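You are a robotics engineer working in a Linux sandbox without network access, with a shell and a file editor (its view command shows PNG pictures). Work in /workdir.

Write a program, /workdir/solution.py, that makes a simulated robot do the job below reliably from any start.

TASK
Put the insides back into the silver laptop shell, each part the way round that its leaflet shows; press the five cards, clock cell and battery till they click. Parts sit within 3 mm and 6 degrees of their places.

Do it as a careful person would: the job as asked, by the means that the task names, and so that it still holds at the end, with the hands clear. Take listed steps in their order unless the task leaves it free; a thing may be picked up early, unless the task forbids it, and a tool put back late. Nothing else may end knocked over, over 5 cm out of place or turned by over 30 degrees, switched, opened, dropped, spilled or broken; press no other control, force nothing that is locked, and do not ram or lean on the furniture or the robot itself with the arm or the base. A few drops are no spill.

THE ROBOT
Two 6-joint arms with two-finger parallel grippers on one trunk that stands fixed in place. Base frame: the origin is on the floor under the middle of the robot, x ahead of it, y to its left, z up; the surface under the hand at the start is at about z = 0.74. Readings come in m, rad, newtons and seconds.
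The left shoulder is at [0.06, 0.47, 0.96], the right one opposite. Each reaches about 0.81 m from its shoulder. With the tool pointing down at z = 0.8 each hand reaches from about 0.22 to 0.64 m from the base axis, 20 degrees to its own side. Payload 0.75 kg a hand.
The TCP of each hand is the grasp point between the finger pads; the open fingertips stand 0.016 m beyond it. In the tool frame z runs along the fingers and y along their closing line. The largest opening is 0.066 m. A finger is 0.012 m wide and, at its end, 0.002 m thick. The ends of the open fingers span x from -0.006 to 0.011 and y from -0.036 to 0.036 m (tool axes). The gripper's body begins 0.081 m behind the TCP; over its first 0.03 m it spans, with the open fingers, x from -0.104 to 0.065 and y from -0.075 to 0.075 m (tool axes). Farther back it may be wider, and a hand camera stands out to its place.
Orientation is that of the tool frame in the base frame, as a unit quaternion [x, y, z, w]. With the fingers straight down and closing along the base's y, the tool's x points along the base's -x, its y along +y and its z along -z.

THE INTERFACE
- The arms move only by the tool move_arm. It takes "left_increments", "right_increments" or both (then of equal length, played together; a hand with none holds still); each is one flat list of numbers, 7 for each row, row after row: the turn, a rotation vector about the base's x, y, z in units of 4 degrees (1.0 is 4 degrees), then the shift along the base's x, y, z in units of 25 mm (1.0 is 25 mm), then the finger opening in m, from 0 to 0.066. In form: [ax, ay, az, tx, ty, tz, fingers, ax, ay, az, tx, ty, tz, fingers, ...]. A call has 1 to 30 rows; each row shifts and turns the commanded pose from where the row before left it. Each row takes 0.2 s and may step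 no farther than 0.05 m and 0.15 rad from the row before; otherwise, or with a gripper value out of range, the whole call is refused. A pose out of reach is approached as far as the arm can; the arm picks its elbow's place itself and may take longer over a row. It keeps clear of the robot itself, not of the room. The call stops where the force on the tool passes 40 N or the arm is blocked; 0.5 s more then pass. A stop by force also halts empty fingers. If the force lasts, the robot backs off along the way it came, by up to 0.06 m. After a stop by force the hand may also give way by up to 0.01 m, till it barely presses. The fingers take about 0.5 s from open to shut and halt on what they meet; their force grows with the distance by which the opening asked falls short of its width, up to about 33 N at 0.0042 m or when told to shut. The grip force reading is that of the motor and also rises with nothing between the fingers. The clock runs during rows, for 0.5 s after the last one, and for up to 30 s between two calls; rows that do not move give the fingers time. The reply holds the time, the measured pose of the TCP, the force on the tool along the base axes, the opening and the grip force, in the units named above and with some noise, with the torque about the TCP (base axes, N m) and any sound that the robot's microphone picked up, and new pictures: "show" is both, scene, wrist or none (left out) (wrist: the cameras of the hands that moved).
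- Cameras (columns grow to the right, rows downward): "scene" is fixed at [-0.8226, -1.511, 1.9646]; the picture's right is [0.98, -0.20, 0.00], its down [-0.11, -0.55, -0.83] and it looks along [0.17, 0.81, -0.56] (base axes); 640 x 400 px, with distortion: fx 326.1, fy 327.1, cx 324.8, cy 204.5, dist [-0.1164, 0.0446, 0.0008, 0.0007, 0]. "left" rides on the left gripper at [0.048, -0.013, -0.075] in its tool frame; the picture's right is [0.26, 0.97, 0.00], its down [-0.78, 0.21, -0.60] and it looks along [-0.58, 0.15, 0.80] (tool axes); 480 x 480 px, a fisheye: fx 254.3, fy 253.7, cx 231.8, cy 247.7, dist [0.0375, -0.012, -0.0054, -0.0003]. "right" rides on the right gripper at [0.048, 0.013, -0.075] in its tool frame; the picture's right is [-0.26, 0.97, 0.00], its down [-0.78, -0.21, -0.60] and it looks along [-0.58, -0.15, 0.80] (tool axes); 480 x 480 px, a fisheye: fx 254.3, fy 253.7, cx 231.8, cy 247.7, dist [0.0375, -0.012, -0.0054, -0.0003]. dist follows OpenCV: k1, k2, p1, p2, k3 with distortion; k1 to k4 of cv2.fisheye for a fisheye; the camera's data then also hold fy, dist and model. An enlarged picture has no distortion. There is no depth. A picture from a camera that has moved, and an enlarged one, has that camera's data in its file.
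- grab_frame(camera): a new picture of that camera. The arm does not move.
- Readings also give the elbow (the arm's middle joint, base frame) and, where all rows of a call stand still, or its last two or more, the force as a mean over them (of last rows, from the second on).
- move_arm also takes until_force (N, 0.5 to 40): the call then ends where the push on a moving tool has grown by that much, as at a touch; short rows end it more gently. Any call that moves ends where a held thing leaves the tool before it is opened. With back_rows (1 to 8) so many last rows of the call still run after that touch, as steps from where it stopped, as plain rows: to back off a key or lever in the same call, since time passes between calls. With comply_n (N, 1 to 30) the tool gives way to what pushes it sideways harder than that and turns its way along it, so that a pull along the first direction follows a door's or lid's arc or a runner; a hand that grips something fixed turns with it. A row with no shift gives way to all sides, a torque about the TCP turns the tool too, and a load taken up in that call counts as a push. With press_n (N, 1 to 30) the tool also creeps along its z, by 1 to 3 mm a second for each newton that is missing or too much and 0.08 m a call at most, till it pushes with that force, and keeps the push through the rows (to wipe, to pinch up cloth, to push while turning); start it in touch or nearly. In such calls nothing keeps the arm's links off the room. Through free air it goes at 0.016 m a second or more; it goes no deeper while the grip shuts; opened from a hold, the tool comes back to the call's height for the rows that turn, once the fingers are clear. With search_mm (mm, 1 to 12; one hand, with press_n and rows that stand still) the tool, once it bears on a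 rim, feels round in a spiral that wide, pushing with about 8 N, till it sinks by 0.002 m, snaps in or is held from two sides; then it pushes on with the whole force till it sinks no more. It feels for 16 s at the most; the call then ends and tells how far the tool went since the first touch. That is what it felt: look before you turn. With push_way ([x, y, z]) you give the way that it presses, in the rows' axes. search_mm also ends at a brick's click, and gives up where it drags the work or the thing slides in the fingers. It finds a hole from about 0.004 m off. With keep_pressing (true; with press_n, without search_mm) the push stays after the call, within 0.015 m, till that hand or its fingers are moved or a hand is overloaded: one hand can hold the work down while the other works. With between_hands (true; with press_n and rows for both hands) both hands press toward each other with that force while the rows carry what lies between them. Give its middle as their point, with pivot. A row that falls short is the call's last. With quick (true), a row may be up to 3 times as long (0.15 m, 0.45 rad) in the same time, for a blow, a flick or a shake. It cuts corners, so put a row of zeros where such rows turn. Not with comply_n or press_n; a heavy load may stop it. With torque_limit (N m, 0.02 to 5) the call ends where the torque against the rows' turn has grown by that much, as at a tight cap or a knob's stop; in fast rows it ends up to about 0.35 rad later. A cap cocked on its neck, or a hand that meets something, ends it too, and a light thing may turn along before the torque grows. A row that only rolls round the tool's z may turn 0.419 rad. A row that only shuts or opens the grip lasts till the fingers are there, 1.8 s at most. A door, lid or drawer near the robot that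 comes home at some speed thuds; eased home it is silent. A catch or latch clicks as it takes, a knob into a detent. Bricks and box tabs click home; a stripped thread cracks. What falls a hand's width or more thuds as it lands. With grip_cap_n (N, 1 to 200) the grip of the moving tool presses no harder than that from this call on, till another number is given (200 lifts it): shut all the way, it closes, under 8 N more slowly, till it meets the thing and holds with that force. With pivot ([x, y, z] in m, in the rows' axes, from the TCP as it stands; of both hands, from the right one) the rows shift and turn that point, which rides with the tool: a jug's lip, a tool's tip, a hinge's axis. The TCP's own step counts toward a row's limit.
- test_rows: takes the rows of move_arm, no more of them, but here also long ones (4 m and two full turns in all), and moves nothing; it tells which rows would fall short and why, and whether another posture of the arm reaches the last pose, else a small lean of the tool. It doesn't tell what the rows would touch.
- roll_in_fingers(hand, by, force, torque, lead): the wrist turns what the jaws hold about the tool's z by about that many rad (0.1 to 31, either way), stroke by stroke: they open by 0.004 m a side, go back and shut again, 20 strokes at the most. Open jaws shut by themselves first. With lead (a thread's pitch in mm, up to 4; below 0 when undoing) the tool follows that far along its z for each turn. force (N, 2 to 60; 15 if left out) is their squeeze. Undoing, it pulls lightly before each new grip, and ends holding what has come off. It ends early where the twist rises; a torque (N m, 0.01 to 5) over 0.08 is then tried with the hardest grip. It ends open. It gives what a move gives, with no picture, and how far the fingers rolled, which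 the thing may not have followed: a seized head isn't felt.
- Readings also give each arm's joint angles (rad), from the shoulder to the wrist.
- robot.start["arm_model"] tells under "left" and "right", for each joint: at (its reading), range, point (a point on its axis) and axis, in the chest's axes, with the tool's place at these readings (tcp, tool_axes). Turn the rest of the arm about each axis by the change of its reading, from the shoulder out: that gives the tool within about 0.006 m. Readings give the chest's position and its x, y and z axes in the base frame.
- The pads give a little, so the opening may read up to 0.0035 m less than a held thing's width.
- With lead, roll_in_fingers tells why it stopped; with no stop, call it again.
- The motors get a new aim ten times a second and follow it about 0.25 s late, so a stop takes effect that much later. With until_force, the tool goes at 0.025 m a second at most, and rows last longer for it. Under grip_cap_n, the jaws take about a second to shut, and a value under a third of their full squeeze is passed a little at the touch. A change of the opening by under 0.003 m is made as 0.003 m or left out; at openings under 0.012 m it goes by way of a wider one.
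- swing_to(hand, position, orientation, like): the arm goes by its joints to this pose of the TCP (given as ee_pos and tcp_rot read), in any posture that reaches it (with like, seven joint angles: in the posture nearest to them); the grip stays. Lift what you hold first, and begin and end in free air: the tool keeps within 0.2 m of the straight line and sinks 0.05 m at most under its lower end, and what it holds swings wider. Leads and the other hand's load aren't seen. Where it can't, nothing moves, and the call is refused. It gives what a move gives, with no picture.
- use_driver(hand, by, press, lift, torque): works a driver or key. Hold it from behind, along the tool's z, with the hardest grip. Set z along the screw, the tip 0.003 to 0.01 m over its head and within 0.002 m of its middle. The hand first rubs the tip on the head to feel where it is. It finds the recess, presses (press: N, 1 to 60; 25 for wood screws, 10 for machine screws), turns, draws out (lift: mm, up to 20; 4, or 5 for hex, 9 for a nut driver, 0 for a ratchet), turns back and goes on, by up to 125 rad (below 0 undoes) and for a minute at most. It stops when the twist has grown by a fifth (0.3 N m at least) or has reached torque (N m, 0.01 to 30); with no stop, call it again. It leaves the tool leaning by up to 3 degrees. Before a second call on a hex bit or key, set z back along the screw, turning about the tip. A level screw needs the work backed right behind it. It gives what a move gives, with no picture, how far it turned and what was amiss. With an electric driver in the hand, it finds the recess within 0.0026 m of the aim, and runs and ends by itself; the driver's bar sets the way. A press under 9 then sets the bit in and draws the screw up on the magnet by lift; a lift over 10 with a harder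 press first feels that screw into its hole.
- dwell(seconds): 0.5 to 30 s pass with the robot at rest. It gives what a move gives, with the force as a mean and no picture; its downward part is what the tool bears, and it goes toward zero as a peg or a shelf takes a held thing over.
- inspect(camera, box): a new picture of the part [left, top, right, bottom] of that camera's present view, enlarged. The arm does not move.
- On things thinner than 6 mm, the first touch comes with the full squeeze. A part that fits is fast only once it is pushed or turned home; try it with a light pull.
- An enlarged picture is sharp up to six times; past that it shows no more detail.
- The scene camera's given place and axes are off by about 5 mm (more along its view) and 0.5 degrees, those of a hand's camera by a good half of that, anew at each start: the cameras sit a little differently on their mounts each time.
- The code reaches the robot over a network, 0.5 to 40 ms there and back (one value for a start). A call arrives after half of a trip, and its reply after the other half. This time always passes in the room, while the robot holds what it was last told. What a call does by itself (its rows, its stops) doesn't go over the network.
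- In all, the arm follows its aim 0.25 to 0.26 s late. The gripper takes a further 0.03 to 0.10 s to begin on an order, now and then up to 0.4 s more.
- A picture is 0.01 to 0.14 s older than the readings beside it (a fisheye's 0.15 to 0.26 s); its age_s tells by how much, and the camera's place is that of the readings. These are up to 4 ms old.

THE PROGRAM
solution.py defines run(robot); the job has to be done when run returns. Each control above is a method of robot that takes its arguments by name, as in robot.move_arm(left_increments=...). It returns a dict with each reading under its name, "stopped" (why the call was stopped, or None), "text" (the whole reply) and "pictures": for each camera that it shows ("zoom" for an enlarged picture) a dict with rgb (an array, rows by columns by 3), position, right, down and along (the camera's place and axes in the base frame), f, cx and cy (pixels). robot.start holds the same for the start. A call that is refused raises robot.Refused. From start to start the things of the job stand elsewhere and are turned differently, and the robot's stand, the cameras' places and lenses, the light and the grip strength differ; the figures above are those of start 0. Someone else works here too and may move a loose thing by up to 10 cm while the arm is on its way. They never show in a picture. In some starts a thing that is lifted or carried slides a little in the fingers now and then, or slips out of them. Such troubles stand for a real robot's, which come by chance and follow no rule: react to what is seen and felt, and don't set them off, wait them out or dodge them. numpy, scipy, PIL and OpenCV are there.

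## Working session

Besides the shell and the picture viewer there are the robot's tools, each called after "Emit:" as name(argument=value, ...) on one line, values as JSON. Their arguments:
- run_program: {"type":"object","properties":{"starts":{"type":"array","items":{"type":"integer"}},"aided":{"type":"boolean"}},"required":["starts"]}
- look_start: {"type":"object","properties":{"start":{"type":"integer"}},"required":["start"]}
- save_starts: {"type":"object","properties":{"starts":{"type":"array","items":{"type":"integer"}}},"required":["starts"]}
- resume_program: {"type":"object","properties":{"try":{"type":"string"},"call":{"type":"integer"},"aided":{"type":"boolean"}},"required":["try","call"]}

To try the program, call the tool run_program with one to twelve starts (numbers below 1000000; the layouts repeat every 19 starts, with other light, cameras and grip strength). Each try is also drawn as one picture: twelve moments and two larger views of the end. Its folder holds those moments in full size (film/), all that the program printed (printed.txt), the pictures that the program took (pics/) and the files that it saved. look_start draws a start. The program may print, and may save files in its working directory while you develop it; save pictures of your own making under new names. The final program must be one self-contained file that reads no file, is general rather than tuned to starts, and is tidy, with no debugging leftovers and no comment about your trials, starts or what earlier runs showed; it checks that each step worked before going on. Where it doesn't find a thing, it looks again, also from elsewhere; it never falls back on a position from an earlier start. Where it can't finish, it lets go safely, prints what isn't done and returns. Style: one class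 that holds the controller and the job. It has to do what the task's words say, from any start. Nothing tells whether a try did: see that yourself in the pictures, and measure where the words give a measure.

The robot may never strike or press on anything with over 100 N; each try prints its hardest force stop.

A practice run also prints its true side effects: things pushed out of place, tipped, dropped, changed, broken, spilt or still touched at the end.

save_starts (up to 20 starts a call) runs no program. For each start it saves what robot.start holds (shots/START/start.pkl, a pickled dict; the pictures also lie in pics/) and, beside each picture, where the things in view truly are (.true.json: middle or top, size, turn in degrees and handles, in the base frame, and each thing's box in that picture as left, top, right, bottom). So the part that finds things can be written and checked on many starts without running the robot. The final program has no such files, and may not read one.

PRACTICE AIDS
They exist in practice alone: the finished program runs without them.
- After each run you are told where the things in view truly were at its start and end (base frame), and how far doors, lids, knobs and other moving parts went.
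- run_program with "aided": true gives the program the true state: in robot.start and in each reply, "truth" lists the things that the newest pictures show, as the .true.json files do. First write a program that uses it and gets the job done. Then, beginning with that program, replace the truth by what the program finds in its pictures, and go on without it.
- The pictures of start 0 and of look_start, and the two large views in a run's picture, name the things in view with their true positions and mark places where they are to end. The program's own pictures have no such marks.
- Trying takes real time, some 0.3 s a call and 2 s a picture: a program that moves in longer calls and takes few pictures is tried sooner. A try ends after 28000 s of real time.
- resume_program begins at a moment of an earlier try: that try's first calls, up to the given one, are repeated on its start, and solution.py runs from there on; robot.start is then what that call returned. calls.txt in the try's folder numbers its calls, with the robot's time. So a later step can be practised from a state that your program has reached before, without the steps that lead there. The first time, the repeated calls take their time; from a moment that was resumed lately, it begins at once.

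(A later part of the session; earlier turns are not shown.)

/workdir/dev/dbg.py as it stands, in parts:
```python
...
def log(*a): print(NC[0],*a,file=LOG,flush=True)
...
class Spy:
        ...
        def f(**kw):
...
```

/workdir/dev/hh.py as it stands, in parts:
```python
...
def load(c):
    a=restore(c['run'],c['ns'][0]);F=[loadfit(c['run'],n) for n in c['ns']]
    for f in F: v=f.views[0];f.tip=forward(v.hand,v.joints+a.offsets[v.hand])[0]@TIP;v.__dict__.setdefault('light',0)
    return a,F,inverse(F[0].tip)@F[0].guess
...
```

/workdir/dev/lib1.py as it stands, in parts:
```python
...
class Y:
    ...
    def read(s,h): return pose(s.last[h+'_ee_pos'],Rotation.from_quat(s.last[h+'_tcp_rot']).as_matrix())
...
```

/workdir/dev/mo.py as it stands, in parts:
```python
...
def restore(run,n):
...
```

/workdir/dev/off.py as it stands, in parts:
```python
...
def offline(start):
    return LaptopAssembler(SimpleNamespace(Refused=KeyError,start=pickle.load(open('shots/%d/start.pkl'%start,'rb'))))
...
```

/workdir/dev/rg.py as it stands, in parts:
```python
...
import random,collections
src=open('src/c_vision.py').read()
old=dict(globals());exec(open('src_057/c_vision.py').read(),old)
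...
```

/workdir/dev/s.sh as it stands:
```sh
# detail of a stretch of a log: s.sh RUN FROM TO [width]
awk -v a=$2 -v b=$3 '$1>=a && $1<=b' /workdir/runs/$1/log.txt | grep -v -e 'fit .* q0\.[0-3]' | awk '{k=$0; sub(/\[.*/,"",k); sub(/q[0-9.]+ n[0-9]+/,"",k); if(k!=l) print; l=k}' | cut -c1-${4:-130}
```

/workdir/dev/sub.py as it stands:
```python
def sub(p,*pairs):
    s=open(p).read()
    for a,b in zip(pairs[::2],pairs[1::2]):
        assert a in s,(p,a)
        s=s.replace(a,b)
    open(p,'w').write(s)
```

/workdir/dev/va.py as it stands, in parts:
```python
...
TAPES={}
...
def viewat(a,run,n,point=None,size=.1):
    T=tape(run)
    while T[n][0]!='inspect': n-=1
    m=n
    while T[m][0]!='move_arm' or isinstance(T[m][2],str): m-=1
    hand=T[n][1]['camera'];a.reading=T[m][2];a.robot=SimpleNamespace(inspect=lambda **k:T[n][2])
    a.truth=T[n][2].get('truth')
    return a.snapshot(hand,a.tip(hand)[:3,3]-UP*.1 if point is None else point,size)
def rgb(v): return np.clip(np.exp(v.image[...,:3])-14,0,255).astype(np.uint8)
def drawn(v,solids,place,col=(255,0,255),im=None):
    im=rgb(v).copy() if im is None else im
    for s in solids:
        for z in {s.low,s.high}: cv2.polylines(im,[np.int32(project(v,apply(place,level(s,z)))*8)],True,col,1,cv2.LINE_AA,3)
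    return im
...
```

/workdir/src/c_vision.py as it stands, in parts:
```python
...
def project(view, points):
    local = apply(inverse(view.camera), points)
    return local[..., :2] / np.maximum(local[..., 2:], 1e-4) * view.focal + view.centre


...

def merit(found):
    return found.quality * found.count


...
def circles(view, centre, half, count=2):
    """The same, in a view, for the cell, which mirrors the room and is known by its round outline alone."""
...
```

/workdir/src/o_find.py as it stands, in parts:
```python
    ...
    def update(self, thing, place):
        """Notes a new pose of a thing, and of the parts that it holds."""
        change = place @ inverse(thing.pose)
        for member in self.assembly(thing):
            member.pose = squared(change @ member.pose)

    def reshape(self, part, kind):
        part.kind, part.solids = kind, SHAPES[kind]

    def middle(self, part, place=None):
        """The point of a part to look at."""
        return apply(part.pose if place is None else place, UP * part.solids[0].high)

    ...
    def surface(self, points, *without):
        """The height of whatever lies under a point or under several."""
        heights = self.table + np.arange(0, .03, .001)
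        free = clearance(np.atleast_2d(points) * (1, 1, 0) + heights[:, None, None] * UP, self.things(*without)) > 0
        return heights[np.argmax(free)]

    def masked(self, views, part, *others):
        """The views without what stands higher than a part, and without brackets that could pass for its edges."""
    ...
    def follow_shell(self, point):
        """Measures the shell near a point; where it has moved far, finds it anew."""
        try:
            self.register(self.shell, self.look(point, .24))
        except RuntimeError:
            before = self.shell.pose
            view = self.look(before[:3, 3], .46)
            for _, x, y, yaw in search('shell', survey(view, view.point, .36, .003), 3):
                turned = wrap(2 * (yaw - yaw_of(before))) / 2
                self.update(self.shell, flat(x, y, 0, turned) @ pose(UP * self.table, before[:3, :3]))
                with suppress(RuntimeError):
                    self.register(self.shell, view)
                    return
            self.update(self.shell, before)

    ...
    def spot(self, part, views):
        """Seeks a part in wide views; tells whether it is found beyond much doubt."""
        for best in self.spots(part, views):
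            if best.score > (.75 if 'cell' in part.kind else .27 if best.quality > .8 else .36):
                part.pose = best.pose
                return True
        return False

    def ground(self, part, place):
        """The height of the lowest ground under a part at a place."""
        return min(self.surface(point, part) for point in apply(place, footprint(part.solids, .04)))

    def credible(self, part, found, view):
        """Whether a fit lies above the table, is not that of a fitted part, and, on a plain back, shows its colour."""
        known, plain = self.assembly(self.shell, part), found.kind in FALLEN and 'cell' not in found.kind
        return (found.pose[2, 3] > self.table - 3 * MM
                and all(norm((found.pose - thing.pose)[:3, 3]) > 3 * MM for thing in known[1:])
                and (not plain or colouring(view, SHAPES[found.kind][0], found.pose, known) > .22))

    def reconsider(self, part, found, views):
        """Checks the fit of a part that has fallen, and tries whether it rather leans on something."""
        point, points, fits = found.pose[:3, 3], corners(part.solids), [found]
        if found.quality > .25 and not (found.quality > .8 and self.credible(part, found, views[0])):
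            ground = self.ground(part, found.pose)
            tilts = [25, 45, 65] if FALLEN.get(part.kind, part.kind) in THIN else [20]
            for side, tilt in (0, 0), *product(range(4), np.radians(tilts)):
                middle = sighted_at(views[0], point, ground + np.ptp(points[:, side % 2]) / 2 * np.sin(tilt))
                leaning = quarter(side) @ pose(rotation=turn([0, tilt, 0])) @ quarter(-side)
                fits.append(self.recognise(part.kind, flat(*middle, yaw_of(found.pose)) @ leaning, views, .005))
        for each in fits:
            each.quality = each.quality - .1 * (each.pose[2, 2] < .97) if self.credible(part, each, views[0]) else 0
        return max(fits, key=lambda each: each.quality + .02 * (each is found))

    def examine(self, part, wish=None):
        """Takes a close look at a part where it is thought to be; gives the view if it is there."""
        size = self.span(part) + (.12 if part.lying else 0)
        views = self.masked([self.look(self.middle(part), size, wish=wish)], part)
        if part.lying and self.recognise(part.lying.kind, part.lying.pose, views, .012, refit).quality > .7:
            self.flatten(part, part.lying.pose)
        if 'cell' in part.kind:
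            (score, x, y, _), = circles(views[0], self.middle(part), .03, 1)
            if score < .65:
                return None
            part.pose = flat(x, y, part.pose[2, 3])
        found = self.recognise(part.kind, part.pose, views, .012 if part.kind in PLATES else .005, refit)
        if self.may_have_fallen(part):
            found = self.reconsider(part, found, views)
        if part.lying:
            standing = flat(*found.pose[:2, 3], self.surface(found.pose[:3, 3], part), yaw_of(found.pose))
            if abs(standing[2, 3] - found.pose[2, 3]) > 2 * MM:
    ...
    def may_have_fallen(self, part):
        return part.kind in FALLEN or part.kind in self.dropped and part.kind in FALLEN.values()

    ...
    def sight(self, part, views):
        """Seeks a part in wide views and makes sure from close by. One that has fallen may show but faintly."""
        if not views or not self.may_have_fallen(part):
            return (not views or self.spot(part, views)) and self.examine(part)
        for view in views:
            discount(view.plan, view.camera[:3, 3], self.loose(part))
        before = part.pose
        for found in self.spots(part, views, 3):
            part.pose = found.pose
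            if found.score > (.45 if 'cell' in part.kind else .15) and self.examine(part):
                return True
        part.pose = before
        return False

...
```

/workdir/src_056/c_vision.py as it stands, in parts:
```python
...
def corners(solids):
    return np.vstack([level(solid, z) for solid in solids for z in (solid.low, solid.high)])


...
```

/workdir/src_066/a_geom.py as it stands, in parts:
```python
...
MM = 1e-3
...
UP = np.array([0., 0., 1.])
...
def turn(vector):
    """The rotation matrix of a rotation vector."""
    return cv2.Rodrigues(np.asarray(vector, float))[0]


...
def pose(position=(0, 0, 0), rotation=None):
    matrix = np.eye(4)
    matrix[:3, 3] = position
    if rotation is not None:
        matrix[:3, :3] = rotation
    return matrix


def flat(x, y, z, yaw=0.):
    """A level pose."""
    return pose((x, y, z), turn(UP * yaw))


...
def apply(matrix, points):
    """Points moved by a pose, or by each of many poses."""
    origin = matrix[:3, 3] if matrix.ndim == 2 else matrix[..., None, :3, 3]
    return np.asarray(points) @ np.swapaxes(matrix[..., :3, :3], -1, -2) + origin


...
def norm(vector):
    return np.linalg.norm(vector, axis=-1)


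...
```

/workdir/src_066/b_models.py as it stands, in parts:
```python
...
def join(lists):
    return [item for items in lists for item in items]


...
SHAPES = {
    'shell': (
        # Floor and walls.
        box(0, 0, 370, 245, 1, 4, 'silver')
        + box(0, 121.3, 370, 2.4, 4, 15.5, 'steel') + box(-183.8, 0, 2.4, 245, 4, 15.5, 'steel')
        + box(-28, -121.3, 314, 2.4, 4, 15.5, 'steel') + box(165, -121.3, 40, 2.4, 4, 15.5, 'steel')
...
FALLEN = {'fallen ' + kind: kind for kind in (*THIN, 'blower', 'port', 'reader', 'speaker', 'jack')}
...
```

```bash
cd /workdir && grep -e examine -e tip_over -e SETBACK -e ' route' -e pinch runs/067_start141/log.txt | awk '$1>140 && $1<690' | grep -v 'SETBACK in locate' | cut -c1-190 | head -120
```

```text
141    pinch gap 11.2 F 13.7
143    route jack c0.6 right w12 tip[-0.3  0.7  7.5] lean-12 
145   SETBACK in insert it slipped out of the fingers
154    examine jack False q0.26 [242.1 -152.9 5.1 | -0.1 -2.1 -88.3] [([0.205, -0.167, 0.746], 27.0, 90)]
156    examine fallen jack False q0.24 [242.3 -158.9 9.0 | 3.3 0.4 -89.5] [([0.205, -0.167, 0.746], 27.0, 90)]
160    examine jack False q0.33 [205.8 -160.7 -1.6 | -4.1 29.1 -158.2] [([0.205, -0.167, 0.746], 27.0, 90)]
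162    examine endwise jack True q0.54 [207.6 -165.1 -10.7 | 0.1 -0.0 -161.1] [([0.205, -0.167, 0.746], 27.0, 90)]
162    route endwise jack c6.9 right w14 tip[-0.   0.7  6.9] lean36 RELAY [276.9 -437.8 0.4 | -0.0 0.0 62.8] 
177    pinch gap 14.3 F 15.0
190    examine jack False q0.26 [272.5 -435.7 3.8 | 5.2 19.8 -26.7] [([0.271, -0.437, 0.746], -35.0, 90)]
192    examine sidelong jack True q0.37 [279.5 -437.2 5.8 | -16.2 -10.4 61.6] [([0.271, -0.437, 0.746], -35.0, 90)]
192    route sidelong jack c2.7 right w16 tip[-0.5  0.   6. ] lean24 
207    pinch gap 16.5 F 14.3
208  > tip_over right
216    examine jack False q0.60 [276.6 -437.2 0.9 | 0.0 -0.0 129.2] [([0.273, -0.437, 0.75], 129.0, 167)]
218    examine fallen jack True q0.60 [276.3 -437.0 1.1 | 0.0 -0.0 129.3] [([0.273, -0.437, 0.75], 129.0, 167)]
218    route fallen jack c4.4 right w16 tip[0.3 0.  5. ] lean-12 RELAY [365.3 -403.4 0.3 | -0.0 -0.0 -87.2] 
230    pinch gap 15.1 F 13.6
253    examine jack False q0.60 [365.0 -403.3 1.0 | 0.0 -0.5 -86.8] [([0.362, -0.405, 0.747], -87.0, 180)]
255    examine fallen jack True q0.60 [365.4 -403.3 0.5 | 0.0 -0.5 -86.8] [([0.362, -0.405, 0.747], -87.0, 180)]
255    route fallen jack c0.8 right w16 tip[-0.7  0.   6.9] lean36 
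268    pinch gap 15.1 F 14.3
269  > tip_over right
276    examine jack False q0.33 [629.3 -354.8 2.5 | 11.3 -17.2 62.3] [([0.626, -0.361, 0.746], 152.0, 90)]
278    examine sidelong jack True q0.57 [630.0 -357.9 -4.0 | -0.5 -1.9 -27.1] [([0.626, -0.361, 0.746], 152.0, 90)]
278    route sidelong jack c4.5 right w16 tip[ 0.3 -0.   5. ] lean12 RELAY [365.3 -403.4 0.3 | -0.0 -0.0 -87.2] 
286    pinch gap 15.1 F 15.0
311    examine jack False q0.38 [365.6 -408.5 -2.3 | -15.6 14.8 92.4] [([0.362, -0.408, 0.746], 131.0, 90)]
313    examine endwise jack True q0.36 [362.7 -405.1 4.6 | -27.6 -2.1 -174.7] [([0.362, -0.408, 0.746], 131.0, 90)]
313    route endwise jack c2.7 right w12 tip[-0.5  0.   6. ] lean24 
327    pinch gap 17.2 F 13.2
330   SETBACK in pick the fingers missed it
334    examine jack False q0.29 [366.8 -400.5 -0.5 | -1.0 31.3 -172.4] [([0.362, -0.408, 0.746], -137.0, 90)]
336    examine fallen jack False q0.39 [366.9 -400.5 -0.4 | -0.4 32.3 -172.0] [([0.362, -0.408, 0.746], -137.0, 90)]
340    examine fallen jack False q0.26 [366.1 -400.1 12.8 | -0.4 29.7 -172.1] [([0.362, -0.408, 0.746], -137.0, 90)]
344    examine jack False q0.28 [362.5 -405.5 3.1 | -30.1 -1.9 -172.9] [([0.362, -0.408, 0.746], -137.0, 90)]
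346    examine fallen jack False q0.37 [365.1 -403.1 -3.0 | 14.1 15.3 -84.7] [([0.362, -0.408, 0.746], -137.0, 90)]
385    examine jack False q0.28 [362.7 -405.9 3.0 | -30.4 -2.1 -172.9] [([0.362, -0.408, 0.746], -137.0, 90)]
387    examine jack False q0.28 [466.3 568.6 0.5 | -0.3 0.0 93.2] [([0.362, -0.408, 0.746], -137.0, 90)]
389    examine jack False q0.27 [228.7 69.7 10.0 | 0.4 0.7 -89.1] [([0.362, -0.408, 0.746], -137.0, 90)]
391    examine sidelong jack True q0.37 [369.8 -404.5 5.5 | -14.0 -15.8 92.9] [([0.362, -0.408, 0.746], -137.0, 90)]
391    route sidelong jack c4.5 right w14 tip[-0.   0.5  6. ] lean24 RELAY [307.2 -436.2 0.4 | -0.0 0.0 92.8] 
408    pinch gap 14.3 F 15.1
419    examine jack False q0.28 [302.9 -435.9 3.4 | -31.2 -1.2 -175.9] [([0.302, -0.438, 0.746], -179.0, 90)]
421    examine sidelong jack True q0.46 [305.7 -435.1 -2.8 | -0.3 0.3 91.5] [([0.302, -0.438, 0.746], -179.0, 90)]
421    route sidelong jack c2.4 right w16 tip[-0.7  0.   6.9] lean36 
435    pinch gap 0.0 F 8.1
438   SETBACK in pick the fingers missed it
443    examine jack False q0.41 [308.1 -436.9 25.1 | -0.3 0.8 91.7] [([0.303, -0.439, 0.746], 42.0, 90)]
445    examine endwise jack True q0.46 [306.2 -436.2 -3.4 | -0.3 0.7 91.6] [([0.303, -0.439, 0.746], 42.0, 90)]
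445    route endwise jack c4.9 right w12 tip[-0.7  0.   6.9] lean36 
447   SETBACK in pick it has moved
452    examine jack False q0.39 [306.3 -440.2 -2.6 | -15.0 15.0 90.7] [([0.303, -0.439, 0.746], 42.0, 90)]
454    examine sidelong jack True q0.37 [310.9 -436.0 5.2 | -14.6 -15.4 90.2] [([0.303, -0.439, 0.746], 42.0, 90)]
454    route sidelong jack c4.6 right w14 tip[-0.   0.5  6. ] lean24 RELAY [307.4 -436.3 0.4 | -0.0 0.0 92.9] 
470    pinch gap 14.3 F 15.4
481    examine jack False q0.34 [303.8 -435.0 9.0 | -0.0 0.1 -176.6] [([0.298, -0.437, 0.746], -177.0, 90)]
483    examine sidelong jack True q0.52 [301.8 -434.7 -3.4 | 0.3 -0.2 -86.7] [([0.298, -0.437, 0.746], -177.0, 90)]
483    route sidelong jack c4.5 right w16 tip[-0.3  0.   5. ] lean-12 RELAY [367.3 -433.3 0.4 | -0.0 0.0 62.9] 
496    pinch gap 15.1 F 13.4
517    examine jack False q0.39 [365.4 -436.0 -2.4 | -18.2 -10.9 -115.9] [([0.363, -0.435, 0.746], -68.0, 90)]
519    examine sidelong jack True q0.39 [370.2 -437.1 5.1 | -17.0 -10.0 63.0] [([0.363, -0.435, 0.746], -68.0, 90)]
519    route sidelong jack c4.4 right w16 tip[ 0.4 -0.   5.5] lean18 RELAY [367.3 -433.3 0.4 | -0.0 -0.0 -87.1] 
532    pinch gap 16.8 F 14.2
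553    examine jack False q0.29 [372.3 -435.0 5.9 | -15.4 -15.4 92.5] [([0.364, -0.436, 0.746], 109.0, 90)]
555    examine sidelong jack True q0.36 [372.0 -432.6 5.2 | 15.4 -14.0 -86.9] [([0.364, -0.436, 0.746], 109.0, 90)]
555    route sidelong jack c4.5 right w16 tip[ 0.5 -0.   6. ] lean24 RELAY [367.3 -433.3 0.4 | -0.0 -0.0 -87.1] 
569    pinch gap 16.7 F 13.8
581    examine jack False q0.28 [370.2 -432.2 1.4 | 29.7 -0.3 -174.9] [([0.364, -0.435, 0.746], 3.0, 90)]
583    examine sidelong jack True q0.36 [372.2 -431.3 5.4 | 15.1 -14.2 -87.4] [([0.364, -0.435, 0.746], 3.0, 90)]
583    route sidelong jack c4.5 right w16 tip[ 0.5 -0.   6. ] lean24 RELAY [367.3 -433.3 0.4 | -0.0 -0.0 -87.1] 
595    pinch gap 16.3 F 14.1
607    examine jack False q0.30 [371.4 -434.3 6.0 | -15.5 -15.2 91.8] [([0.363, -0.435, 0.746], -179.0, 90)]
609    examine sidelong jack True q0.35 [371.6 -431.9 4.9 | 15.1 -14.0 -87.7] [([0.363, -0.435, 0.746], -179.0, 90)]
609    route sidelong jack c4.5 right w16 tip[ 0.5 -0.   6. ] lean24 RELAY [367.3 -433.3 0.4 | -0.0 -0.0 -87.1] 
622    pinch gap 16.3 F 12.8
634    examine jack False q0.28 [373.0 -435.1 5.3 | -15.6 -15.5 92.9] [([0.365, -0.437, 0.746], -180.0, 90)]
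640    examine jack False q0.28 [365.7 -434.4 -0.4 | -29.2 -1.4 -174.6] [([0.365, -0.437, 0.746], -180.0, 90)]
679    examine jack False q0.28 [373.4 -435.7 5.4 | -15.4 -15.6 92.7] [([0.365, -0.437, 0.746], -180.0, 90)]
681    examine jack False q0.27 [228.5 69.9 9.8 | 0.7 0.6 -89.2] [([0.365, -0.437, 0.746], -180.0, 90)]
686    route board c0.6 left w26 tip[ 0.3 -0.   6. ] lean12 
```

```bash
cd /workdir && cat dev/pics.py; python3 dev/pics.py 067_133:584,606,620,622,634,636 067_137:654,656,661,671 067_141:954,958,960,979,981,985 && bash dev/s.sh 067_start141 947 1042 150 | head -50; bash dev/s.sh 067_start133 560 602 120
```

```text
# pics.py 066_start137:711,723 066_start139:852 ... -> /tmp/a.png
import glob,cv2,numpy as np,sys
ims=[];S=320
for arg in sys.argv[1:]:
    r,ns=arg.split(':');r=glob.glob('/workdir/runs/'+r.replace('_','_start'))[0]
    L=open(r+'/calls.txt').read().split('\n')
    k=[int(l.split()[0]) for l in L if l.endswith('inspect')]
    F=sorted(glob.glob(r+'/pics/*zoom*.png'),key=lambda f:int(f.split('/')[-1].split('_')[0]))
    for n in ns.split(','):
        i=np.argmin(np.abs(np.array(k)-int(n)));im=cv2.resize(cv2.imread(F[i]),(S,S));cv2.putText(im,arg.split(':')[0][4:]+':'+str(k[i]),(5,15),0,.5,(255,0,255));ims.append(im)
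while len(ims)>5 and len(ims)%5: ims.append(0*ims[0])
cv2.imwrite('/tmp/a.png',np.vstack([np.hstack(ims[i:i+5]) for i in range(0,len(ims),5)]))
947 DEVDROP cell 17 20 [254.1 1.3 39.9 | -0.2 0.1 3.0]
947   SETBACK in insert it slipped out of the fingers
947 LETGO RuntimeError: it slipped out of the fingers
947  > follow_shell
949      fit ? q0.90 n807 [0.1 -0.4 -0.4 | -0.0 -0.0 0.1] z-0.1
951      fit ? q0.92 n339 [-0.3 0.5 -0.3 | -0.1 -0.0 -0.0] z7.8
951      fit cell q0.55 n41 [1.8 1.6 1.1 | -0.2 0.1 -0.0] z-738.9
954      fit ? q0.74 n379 [-0.2 0.3 -0.3 | -0.1 -0.1 0.0] z7.8
954      fit cell q0.42 n84 [-0.0 -2.7 -2.8 | 1.6 -1.5 0.0] z-742.8
954    inspect cell False [2.4 0.4 0.4 | 3.3 -0.3 90.0][-1.6 1.8 1.1 | -0.3 -0.1 90.0]
954 STATE cell t=1679 cpu=199
956    marking 0.01 metal
956    examine cell False q0.68 [251.2 24.3 14.9 | 5.6 28.2 -2.2] []
958    marking 0.01 metal
958    examine fallen cell True q0.68 [252.2 23.8 5.3 | 0.9 3.3 0.0] []
958    route fallen cell c1.8 left w20 tip[-1.9  0.   2.6] lean36 
958  > pick fallen cell
971    lower h 0.4 miss [-0.5  1.5 -0.4  0.3] bear 2.4/5.0
972    pinch gap 0.9 F 0.1
975   SETBACK in pick the fingers missed it
975   SETBACK in locate the fingers missed it
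975 LETGO RuntimeError: the fingers missed it
975  > follow_shell
977      fit ? q0.91 n873 [0.4 -0.2 -0.2 | -0.1 -0.0 0.1] z0.1
977 STATE cell t=1711 cpu=200
979    examine cell False q0.68 [252.2 23.8 5.3 | 0.9 3.3 0.0] []
981    examine fallen cell False q0.68 [252.2 23.8 5.3 | 0.9 3.3 0.0] []
983  > spots cell
985    examine cell False q0.68 [252.2 23.8 5.3 | 0.9 3.3 0.0] []
985  > spots fallen cell
987    examine fallen cell False q0.68 [252.2 23.8 5.3 | 0.9 3.3 0.0] []
989  > spots cell
991    examine cell False q0.68 [252.2 23.8 5.3 | 0.9 3.3 0.0] []
991  > spots fallen cell
993    examine fallen cell False q0.68 [252.2 23.8 5.3 | 0.9 3.3 0.0] []
993  > sweep
1030  > spots battery
1030  > spots drive
1030  > spots caddy
1030  > spots reader
1030  > spots port
1030  > spots hinge
1030  > spots storage
1030  > spots speaker
1030  > spots radio
1030  > spots modem
1030  > spots cell
1030  > spots jack
1030  > spots cell
1032    examine cell False q0.36 [396.4 563.1 0.3 | 0.0 0.0 -12.9] []
561      fit ? q0.92 n240 [0.5 0.1 -0.2 | -0.0 -0.0 -0.0] z8.4
561      fit memory q0.85 n410 [-0.0 0.0 1.6 | -0.5 -1.0 0.0] z-738.4
561    inspect memory True [-0.0 0.1 1.6 | -0.5 -1.0 -0.0][-0.0 0.1 0.0 | 0.0 -0.0 -0.0]
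564    TEXT heard: snap
565    press memory True
565 STATE cell t=1021 cpu=80
567   at [572.9 -354.8 14.3 | 0.0 -0.0 0.0]
567    route cell c1.5 right w20 tip[1.5 2.7 2.8] lean30 
567  > pick cell
569      fit cell q1.00 n196 [-0.0 -0.2 0.0 | -0.0 -0.0 0.0] z14.3
573    lower h 0.3 miss [-1.1  0.1 -0.3  1. ] bear 2.9/5.1
574    pinch gap 19.0 F 8.1
576      fit cell q1.00 n120 [-0.5 -0.4 0.1 | 0.0 -0.8 0.0] z32.5
576    route cell c1.0 right w20 tip[2.2 3.3 3. ] lean30 
576  > insert right
582      fit cell q0.94 n113 [0.3 0.8 -0.7 | -0.2 -0.1 0.0] z40.7
583      fit ? q0.84 n146 [-0.7 0.1 -0.7 | -0.0 -0.2 -0.2] z7.9
593    lower h 1.9 miss [-0.4 -0.2 -1.9  0.2] bear 6.1/5.8
594    hop miss [ 1.  -0.2 -2.  -1.8]
601    lower h 1.7 miss [-0.4 -0.2 -1.7  1.2] bear 6.3/5.8
```

View /tmp/a.png

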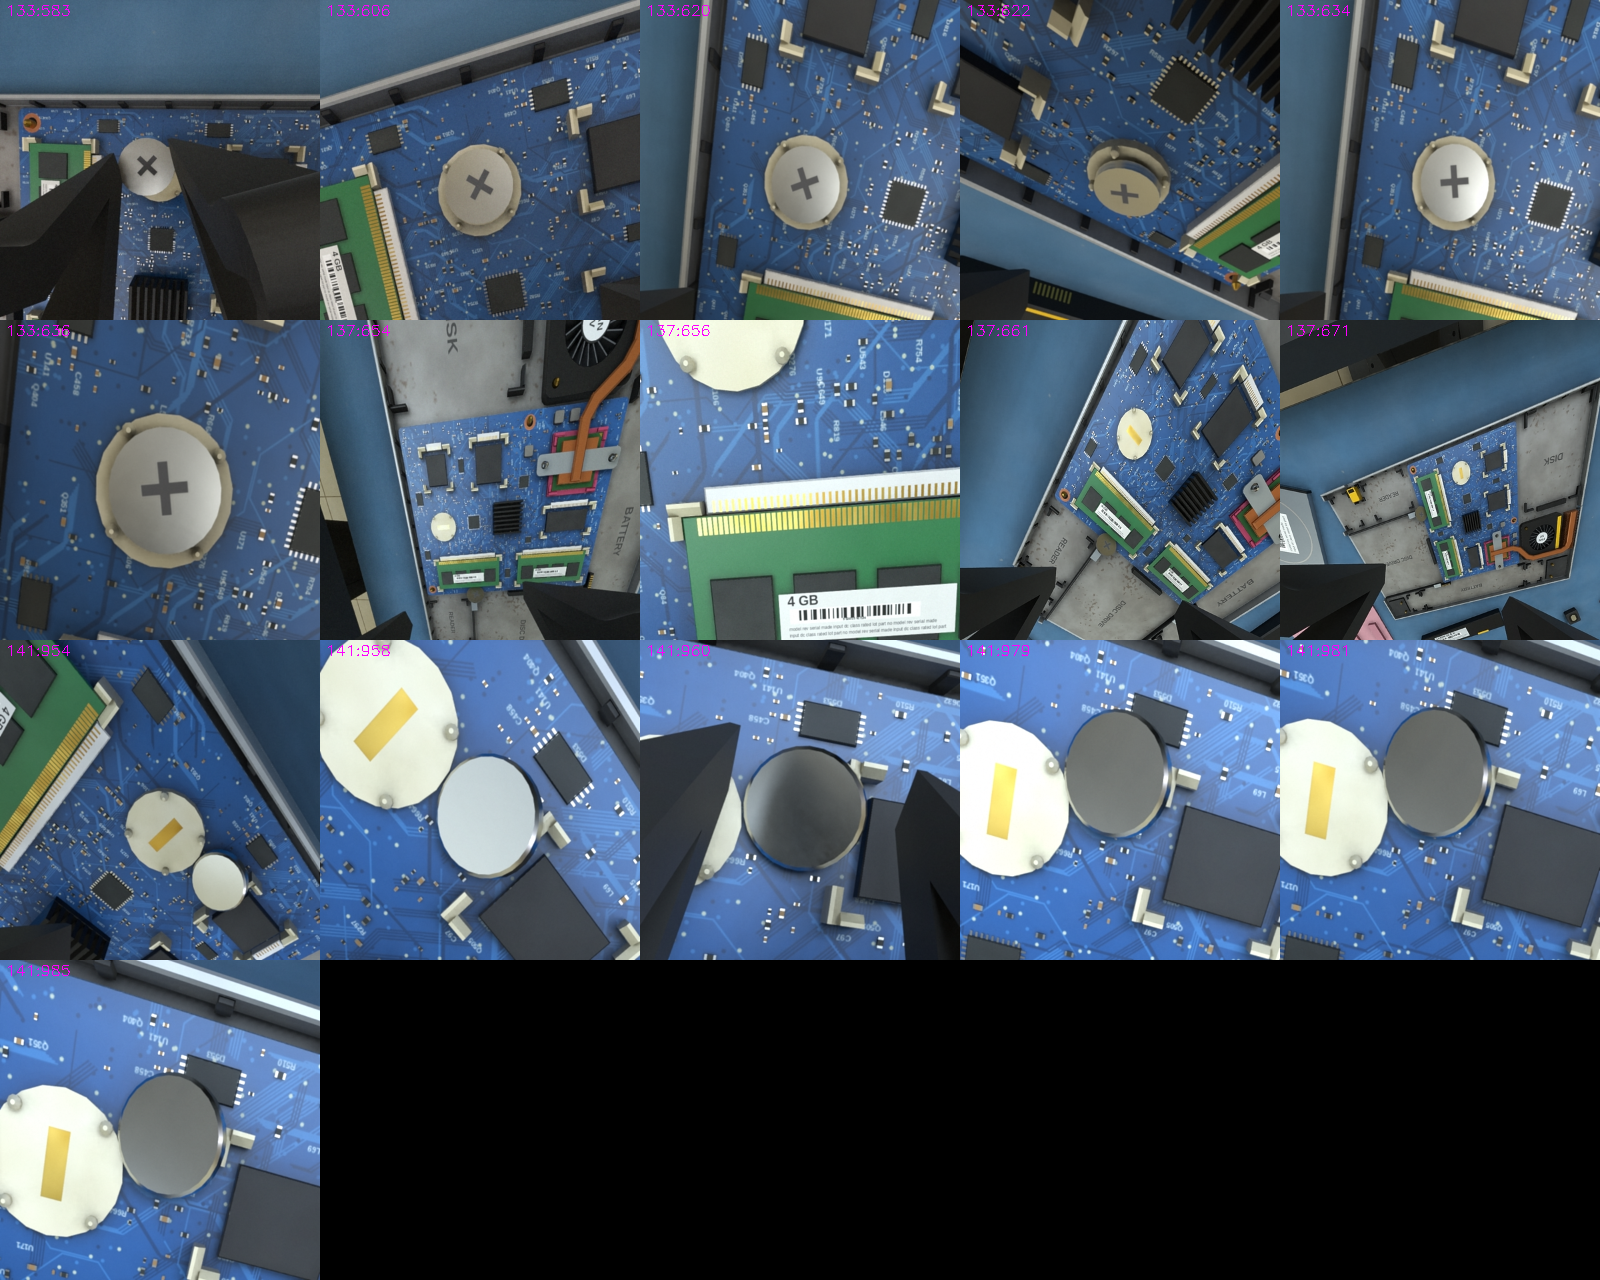

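```bash
cd /workdir && cat > /tmp/t10.py <<'EOF'
exec(open('dev/va.py').read())
import re,time
# wide views in 137: rank of the true cell
R='runs/067_start137'
for n in (661,671):
    a=restore(R,n);v=viewat(a,R,n);p=[p for p in a.parts if p.kind=='cell'][0]
    c=np.r_[p.pose[:2,3],a.table+.008]
    for dz in (0,.008):
        print(n,dz,[(round(float(s),2),round(x*1e3),round(y*1e3)) for s,x,y,_ in circles(v,c+UP*dz,.11 if n==661 else .19,6)])
    print([ (t['name'],t['centre']) for t in a.truth if 'cell' in t['name']])
print(apply(a.shell.pose,np.array([.054,-.05,0])))
EOF
python3 /tmp/t10.py
for f in runs/06[3-7]*/log.txt; do awk '/> insert/{h=""} /lower h/{h=h" "$4} /inspect cell/{if(h!="") printf "%s[%s] ", $4,h; h=""} ' $f; done; echo
cat > /tmp/t11.py <<'EOF'
exec(open('dev/va.py').read())
import re,time,ast
from multiprocessing import Pool
def one(R):
    out=[];last=None
    for l in open(R+'/log.txt'):
        m=re.match(r'(\d+) +examine ((?:fallen|sidelong|endwise) jack) (True|False) q(\S+) \[(.*?)\] (\[\(.*)',l)
        if not m: continue
        n=int(m[1]);t=ast.literal_eval(m[6])[0]
        if last==t: continue
        last=t
        a=restore(R,n);view=viewat(a,R,n);px=project(view,np.array(t[0]))
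        if np.abs(px-240).max()>160: continue
        out.append((R[-3:],n,a,view,t))
    TAPES.clear()
    for o in out: o[2].robot=None;o[2].troubles=None
    return [(r,n,{k:v for k,v in vars(a).items() if k!='reading'},view,t) for r,n,a,view,t in out]
S=join(map(one,sorted(glob.glob('runs/06[67]_*'))));print(len(S));pickle.dump(S,open('/tmp/jacks.pkl','wb'))
ims=[]
for r,n,d,view,t in S:
    x,y=np.int32(project(view,np.array(t[0])));im=np.pad(rgb(view),((120,120),(120,120),(0,0)))[y:y+240,x:x+240].copy();im=cv2.resize(im,(160,160))
    cv2.putText(im,'%s:%d z%.0f t%d'%(r,n,t[0][2]*1e3-740,t[2]),(2,12),0,.4,(255,255,255));ims.append(im)
while len(ims)%12: ims.append(0*ims[0])
cv2.imwrite('/tmp/a.png',np.vstack([np.hstack(ims[i:i+12]) for i in range(0,len(ims),12)])[...,::-1])
EOF
python3 /tmp/t11.py
```

```text
661 0 [(0.76, 319, -3), (0.46, 374, 22), (0.4, 280, 112), (0.39, 288, 46), (0.38, 266, 46), (0.38, 280, 66)]
661 0.008 [(0.78, 317, 0), (0.44, 392, 74), (0.43, 266, 46), (0.41, 287, 46), (0.39, 370, 23), (0.39, 281, 66)]
[]
671 0 [(0.64, 319, -1), (0.52, 275, -92), (0.45, 405, 206), (0.45, 387, 144), (0.41, 455, 193), (0.41, 412, 183)]
671 0.008 [(0.63, 318, 1), (0.54, 275, -89), (0.48, 405, 220), (0.43, 279, 111), (0.42, 408, 179), (0.42, 384, 144)]
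[]
[ 0.33 -0.    0.74]
True[ 1.3] False[ 1.6] False[ -1.0 -2.2] True[ 0.4] True[ 1.8] True[ 1.9] True[ 1.5] True[ 2.6] True[ 2.0] True[ 1.6] True[ 2.6] True[ 0.6] True[ 0.7] True[ 1.5] True[ 0.9] True[ 2.0] True[ 1.8] True[ 1.4] True[ 1.3] True[ 1.5] True[ -1.1] True[ 1.3] True[ 2.1] True[ 1.7] True[ 4.0 3.8 3.6 3.6 2.9 2.9 2.9 3.0 2.8 2.9 2.8 2.7] True[ 1.4] True[ 1.9 1.7] True[ 1.4] True[ 1.9 1.9 1.5] False[ 2.3] 
50
```

View /tmp/a.png

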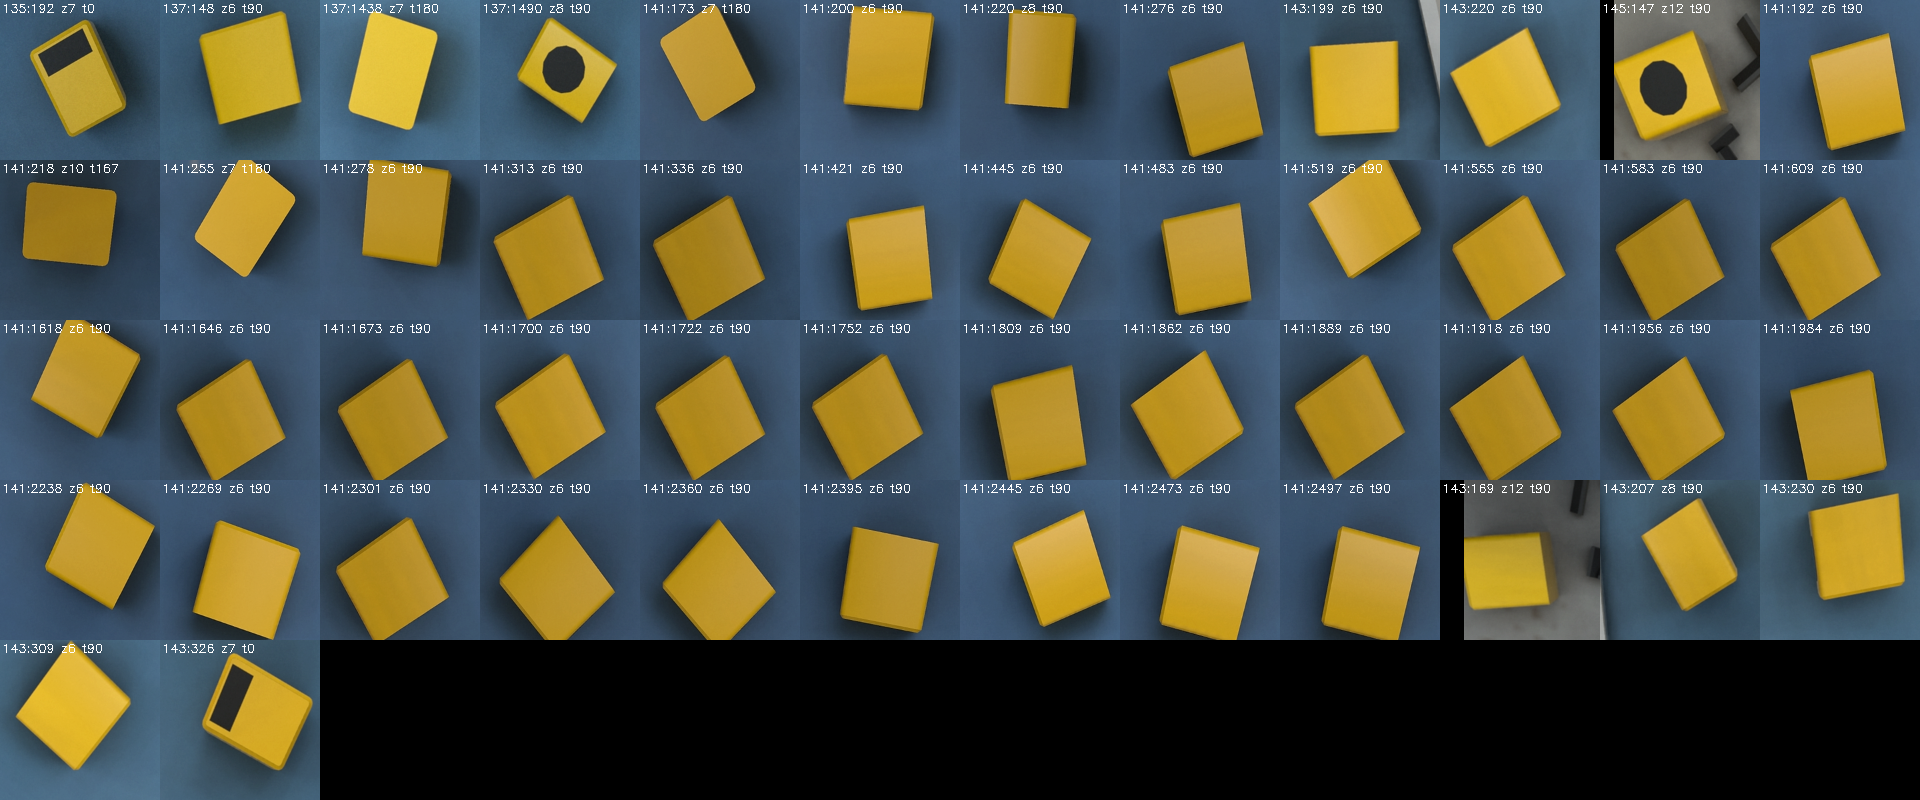

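```bash
cd /workdir && python3 - <<'EOF'
exec(open('dev/sub.py').read())
p='src/o_find.py'
sub('src/c_vision.py','''def merit(found):''','''def silhouettes(view, point):
    """Fits of the jack, lying level at about a point on each of its plain faces, to the yellow patch in a view."""
    yellow = np.uint8(view.image[..., 0] - view.image[..., 2] > .9)
    patches = cv2.findContours(yellow, cv2.RETR_EXTERNAL, cv2.CHAIN_APPROX_SIMPLE)[0]
    rays = np.array([turn(UP * angle)[:2, 0] for angle in np.arange(48) * np.pi / 24]).T
    pixel, fits = norm(view.camera[:3, 3] - point) / view.focal, []

    def misses(spot, points, reach):
        outline = project(view, apply(flat(*spot[:2], point[2], spot[2]), points))
        return ((outline @ rays).max(0) - reach) * pixel / MM

    for patch, kind, yaw in product(patches, FALLEN, np.arange(4) * np.pi / 4):
        if FALLEN[kind] == 'jack' and cv2.contourArea(patch) > (.01 / pixel) ** 2:
            best = least_squares(misses, [*point[:2], yaw], args=(corners(SHAPES[kind]), (patch[:, 0] @ rays).max(0)))
            place = flat(*best.x[:2], point[2], best.x[2])
            fits.append(SimpleNamespace(kind=kind, pose=place, quality=1 - best.fun.std() - abs(best.fun.mean()) / 3))
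    return fits


def merit(found):''')
sub(p,'''        """Whether a fit lies above the table, is not that of a fitted part, and, on a plain back, shows its colour."""''',
'''        """Whether a fit is above the ground, is not that of a fitted part, and, on a plain back, shows its colour."""''',
"return (found.pose[2, 3] > self.table - 3 * MM","return (found.pose[2, 3] > self.ground(part, found.pose) - 3 * MM",
'''        for each in fits:
            each.quality = each.quality - .1''','''        if FALLEN.get(part.kind) == 'jack':
            fits += silhouettes(views[0], np.r_[point[:2], self.surface(point, part)])
        for each in fits:
            each.quality = each.quality - .1''',
"if score < .65:","if score < (.35 if self.may_have_fallen(part) else .65):",
'''            if found.score > (.45 if 'cell' in part.kind else .15) and self.examine(part):
                return True
''','''            with suppress(RuntimeError):
                if found.score > (.45 if 'cell' in part.kind else .15) and self.examine(part):
                    return True
''')
EOF
bash dev/mk.sh dev/dbg.py dev/job.py dev/drop.py; cat dev/off.py | head -20
cat > /tmp/t12.py <<'EOF'
exec(open('dev/va.py').read())
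import time
from multiprocessing import Pool
S=pickle.load(open('/tmp/jacks.pkl','rb'))
def one(s):
    r,n,d,view,t=s
    a=offline(0);d=dict(d);d.pop('troubles');vars(a).update(d);p=[p for p in a.parts if 'jack' in p.kind][0];a.reshape(p,'fallen jack');p.placed=False
    p.pose=flat(t[0][0]+.004,t[0][1]-.002,a.surface(np.array(t[0]),p),.3);a.look=lambda *x,**k:view
    t0=time.process_time();ok=a.examine(p);t0=time.process_time()-t0
    x,y=np.int32(project(view,np.array(t[0])));im=np.pad(drawn(view,p.solids,p.pose,(0,255,0) if ok else (255,0,0)),((120,120),(120,120),(0,0)))[y:y+240,x:x+240].copy();im=cv2.resize(im,(160,160))
    Q=sorted([(round(f.quality,2),f.kind[:4]) for f in silhouettes(view,np.r_[p.pose[:2,3],a.surface(p.pose[:3,3],p)])],reverse=True)
    Q=list(dict.fromkeys(Q))[:2]
    cv2.putText(im,'z%.0f t%d %s %.1fs'%(t[0][2]*1e3-740,t[2],p.kind[:4],t0),(2,12),0,.4,(255,255,255));cv2.putText(im,' '.join('%.2f%s'%q for q in Q),(2,152),0,.4,(255,255,255))
    return im
with Pool(2) as P: ims=P.map(one,S)
while len(ims)%12: ims.append(0*ims[0])
cv2.imwrite('/tmp/a.png',np.vstack([np.hstack(ims[i:i+12]) for i in range(0,len(ims),12)])[...,::-1])
EOF
time python3 /tmp/t12.py
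cat > /tmp/t13.py <<'EOF'
exec(open('dev/va.py').read())
import re,time
from multiprocessing import Pool
def one(R):
    out=[];seen=[]
    for l in open(R+'/log.txt'):
        m=re.match(r'(\d+) +examine ((?:fallen )?cell) (True|False)',l)
        if not m: continue
        n,kind=int(m[1]),m[2]
        a=restore(R,n);p=[p for p in a.parts if 'cell' in p.kind][0];view=viewat(a,R,n);a.dropped.add('cell');p.placed=False
        eye,ray=view.camera[:3,3],view.camera[:3,2];pt=eye+ray*(a.table+.012-eye[2])/ray[2]
        if any(norm(pt-s)<.004 for s in seen): continue
        seen.append(pt);a.look=lambda *x,**k:view;t=time.process_time()
        for kind in('cell','fallen cell'):
            a.reshape(p,kind);p.pose=flat(*pt[:2],a.surface(pt,p));sc=circles(a.masked([view],p)[0],a.middle(p),.03,1)[0][0];r=a.examine(p)
            if r: break
        im=cv2.resize(drawn(view,p.solids,p.pose,(0,255,0) if r else (255,0,0)),(190,190))
        for i,t in enumerate(('%s:%d %s'%(R[5:8]+R[-3:],n,m[3][0]),p.kind+' %.2f'%sc,'t%.0f z%.0f g%.0f %.0fs'%(np.degrees(np.arccos(p.pose[2,2])),p.pose[2,3]*1e3-740,a.ground(p,p.pose)*1e3-740,time.process_time()-t))): cv2.putText(im,t,(3,14+16*i),0,.45,(255,0,255),1,cv2.LINE_AA)
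        out.append(im)
    TAPES.clear();return out
with Pool(2) as P: ims=join(P.map(one,sorted(glob.glob('runs/06[67]_*'))))
print(len(ims))
while len(ims)%10: ims.append(0*ims[0])
cv2.imwrite('/tmp/b.png',np.vstack([np.hstack(ims[i:i+10]) for i in range(0,len(ims),10)])[...,::-1])
EOF
time python3 /tmp/t13.py
```

```text
2766 solution.py
exec(open('dev/sw.py').read())
exec(''.join(open(f).read() for f in sorted(glob.glob('src/[m-z]_*.py'))))
def offline(start):
    return LaptopAssembler(SimpleNamespace(Refused=KeyError,start=pickle.load(open('shots/%d/start.pkl'%start,'rb'))))
def draw(a,im,step=.001):
    px=lambda p:np.int32(np.c_[.8-p[:,1],.85-p[:,0]]/step)
    for t in a.things():
        for s in t.solids[:1] if t.kind in('leaflet','shell','board') else t.solids: cv2.polylines(im,[px(apply(t.pose,level(s,s.high)))],True,(255,0,255))
    cv2.polylines(im,[px(a.mat[:,0])],True,(255,255,0));return im
96
real	1m6.340s
user	2m3.168s
sys	0m0.447s

real	0m11.219s
user	0m16.958s
sys	0m2.803s
```

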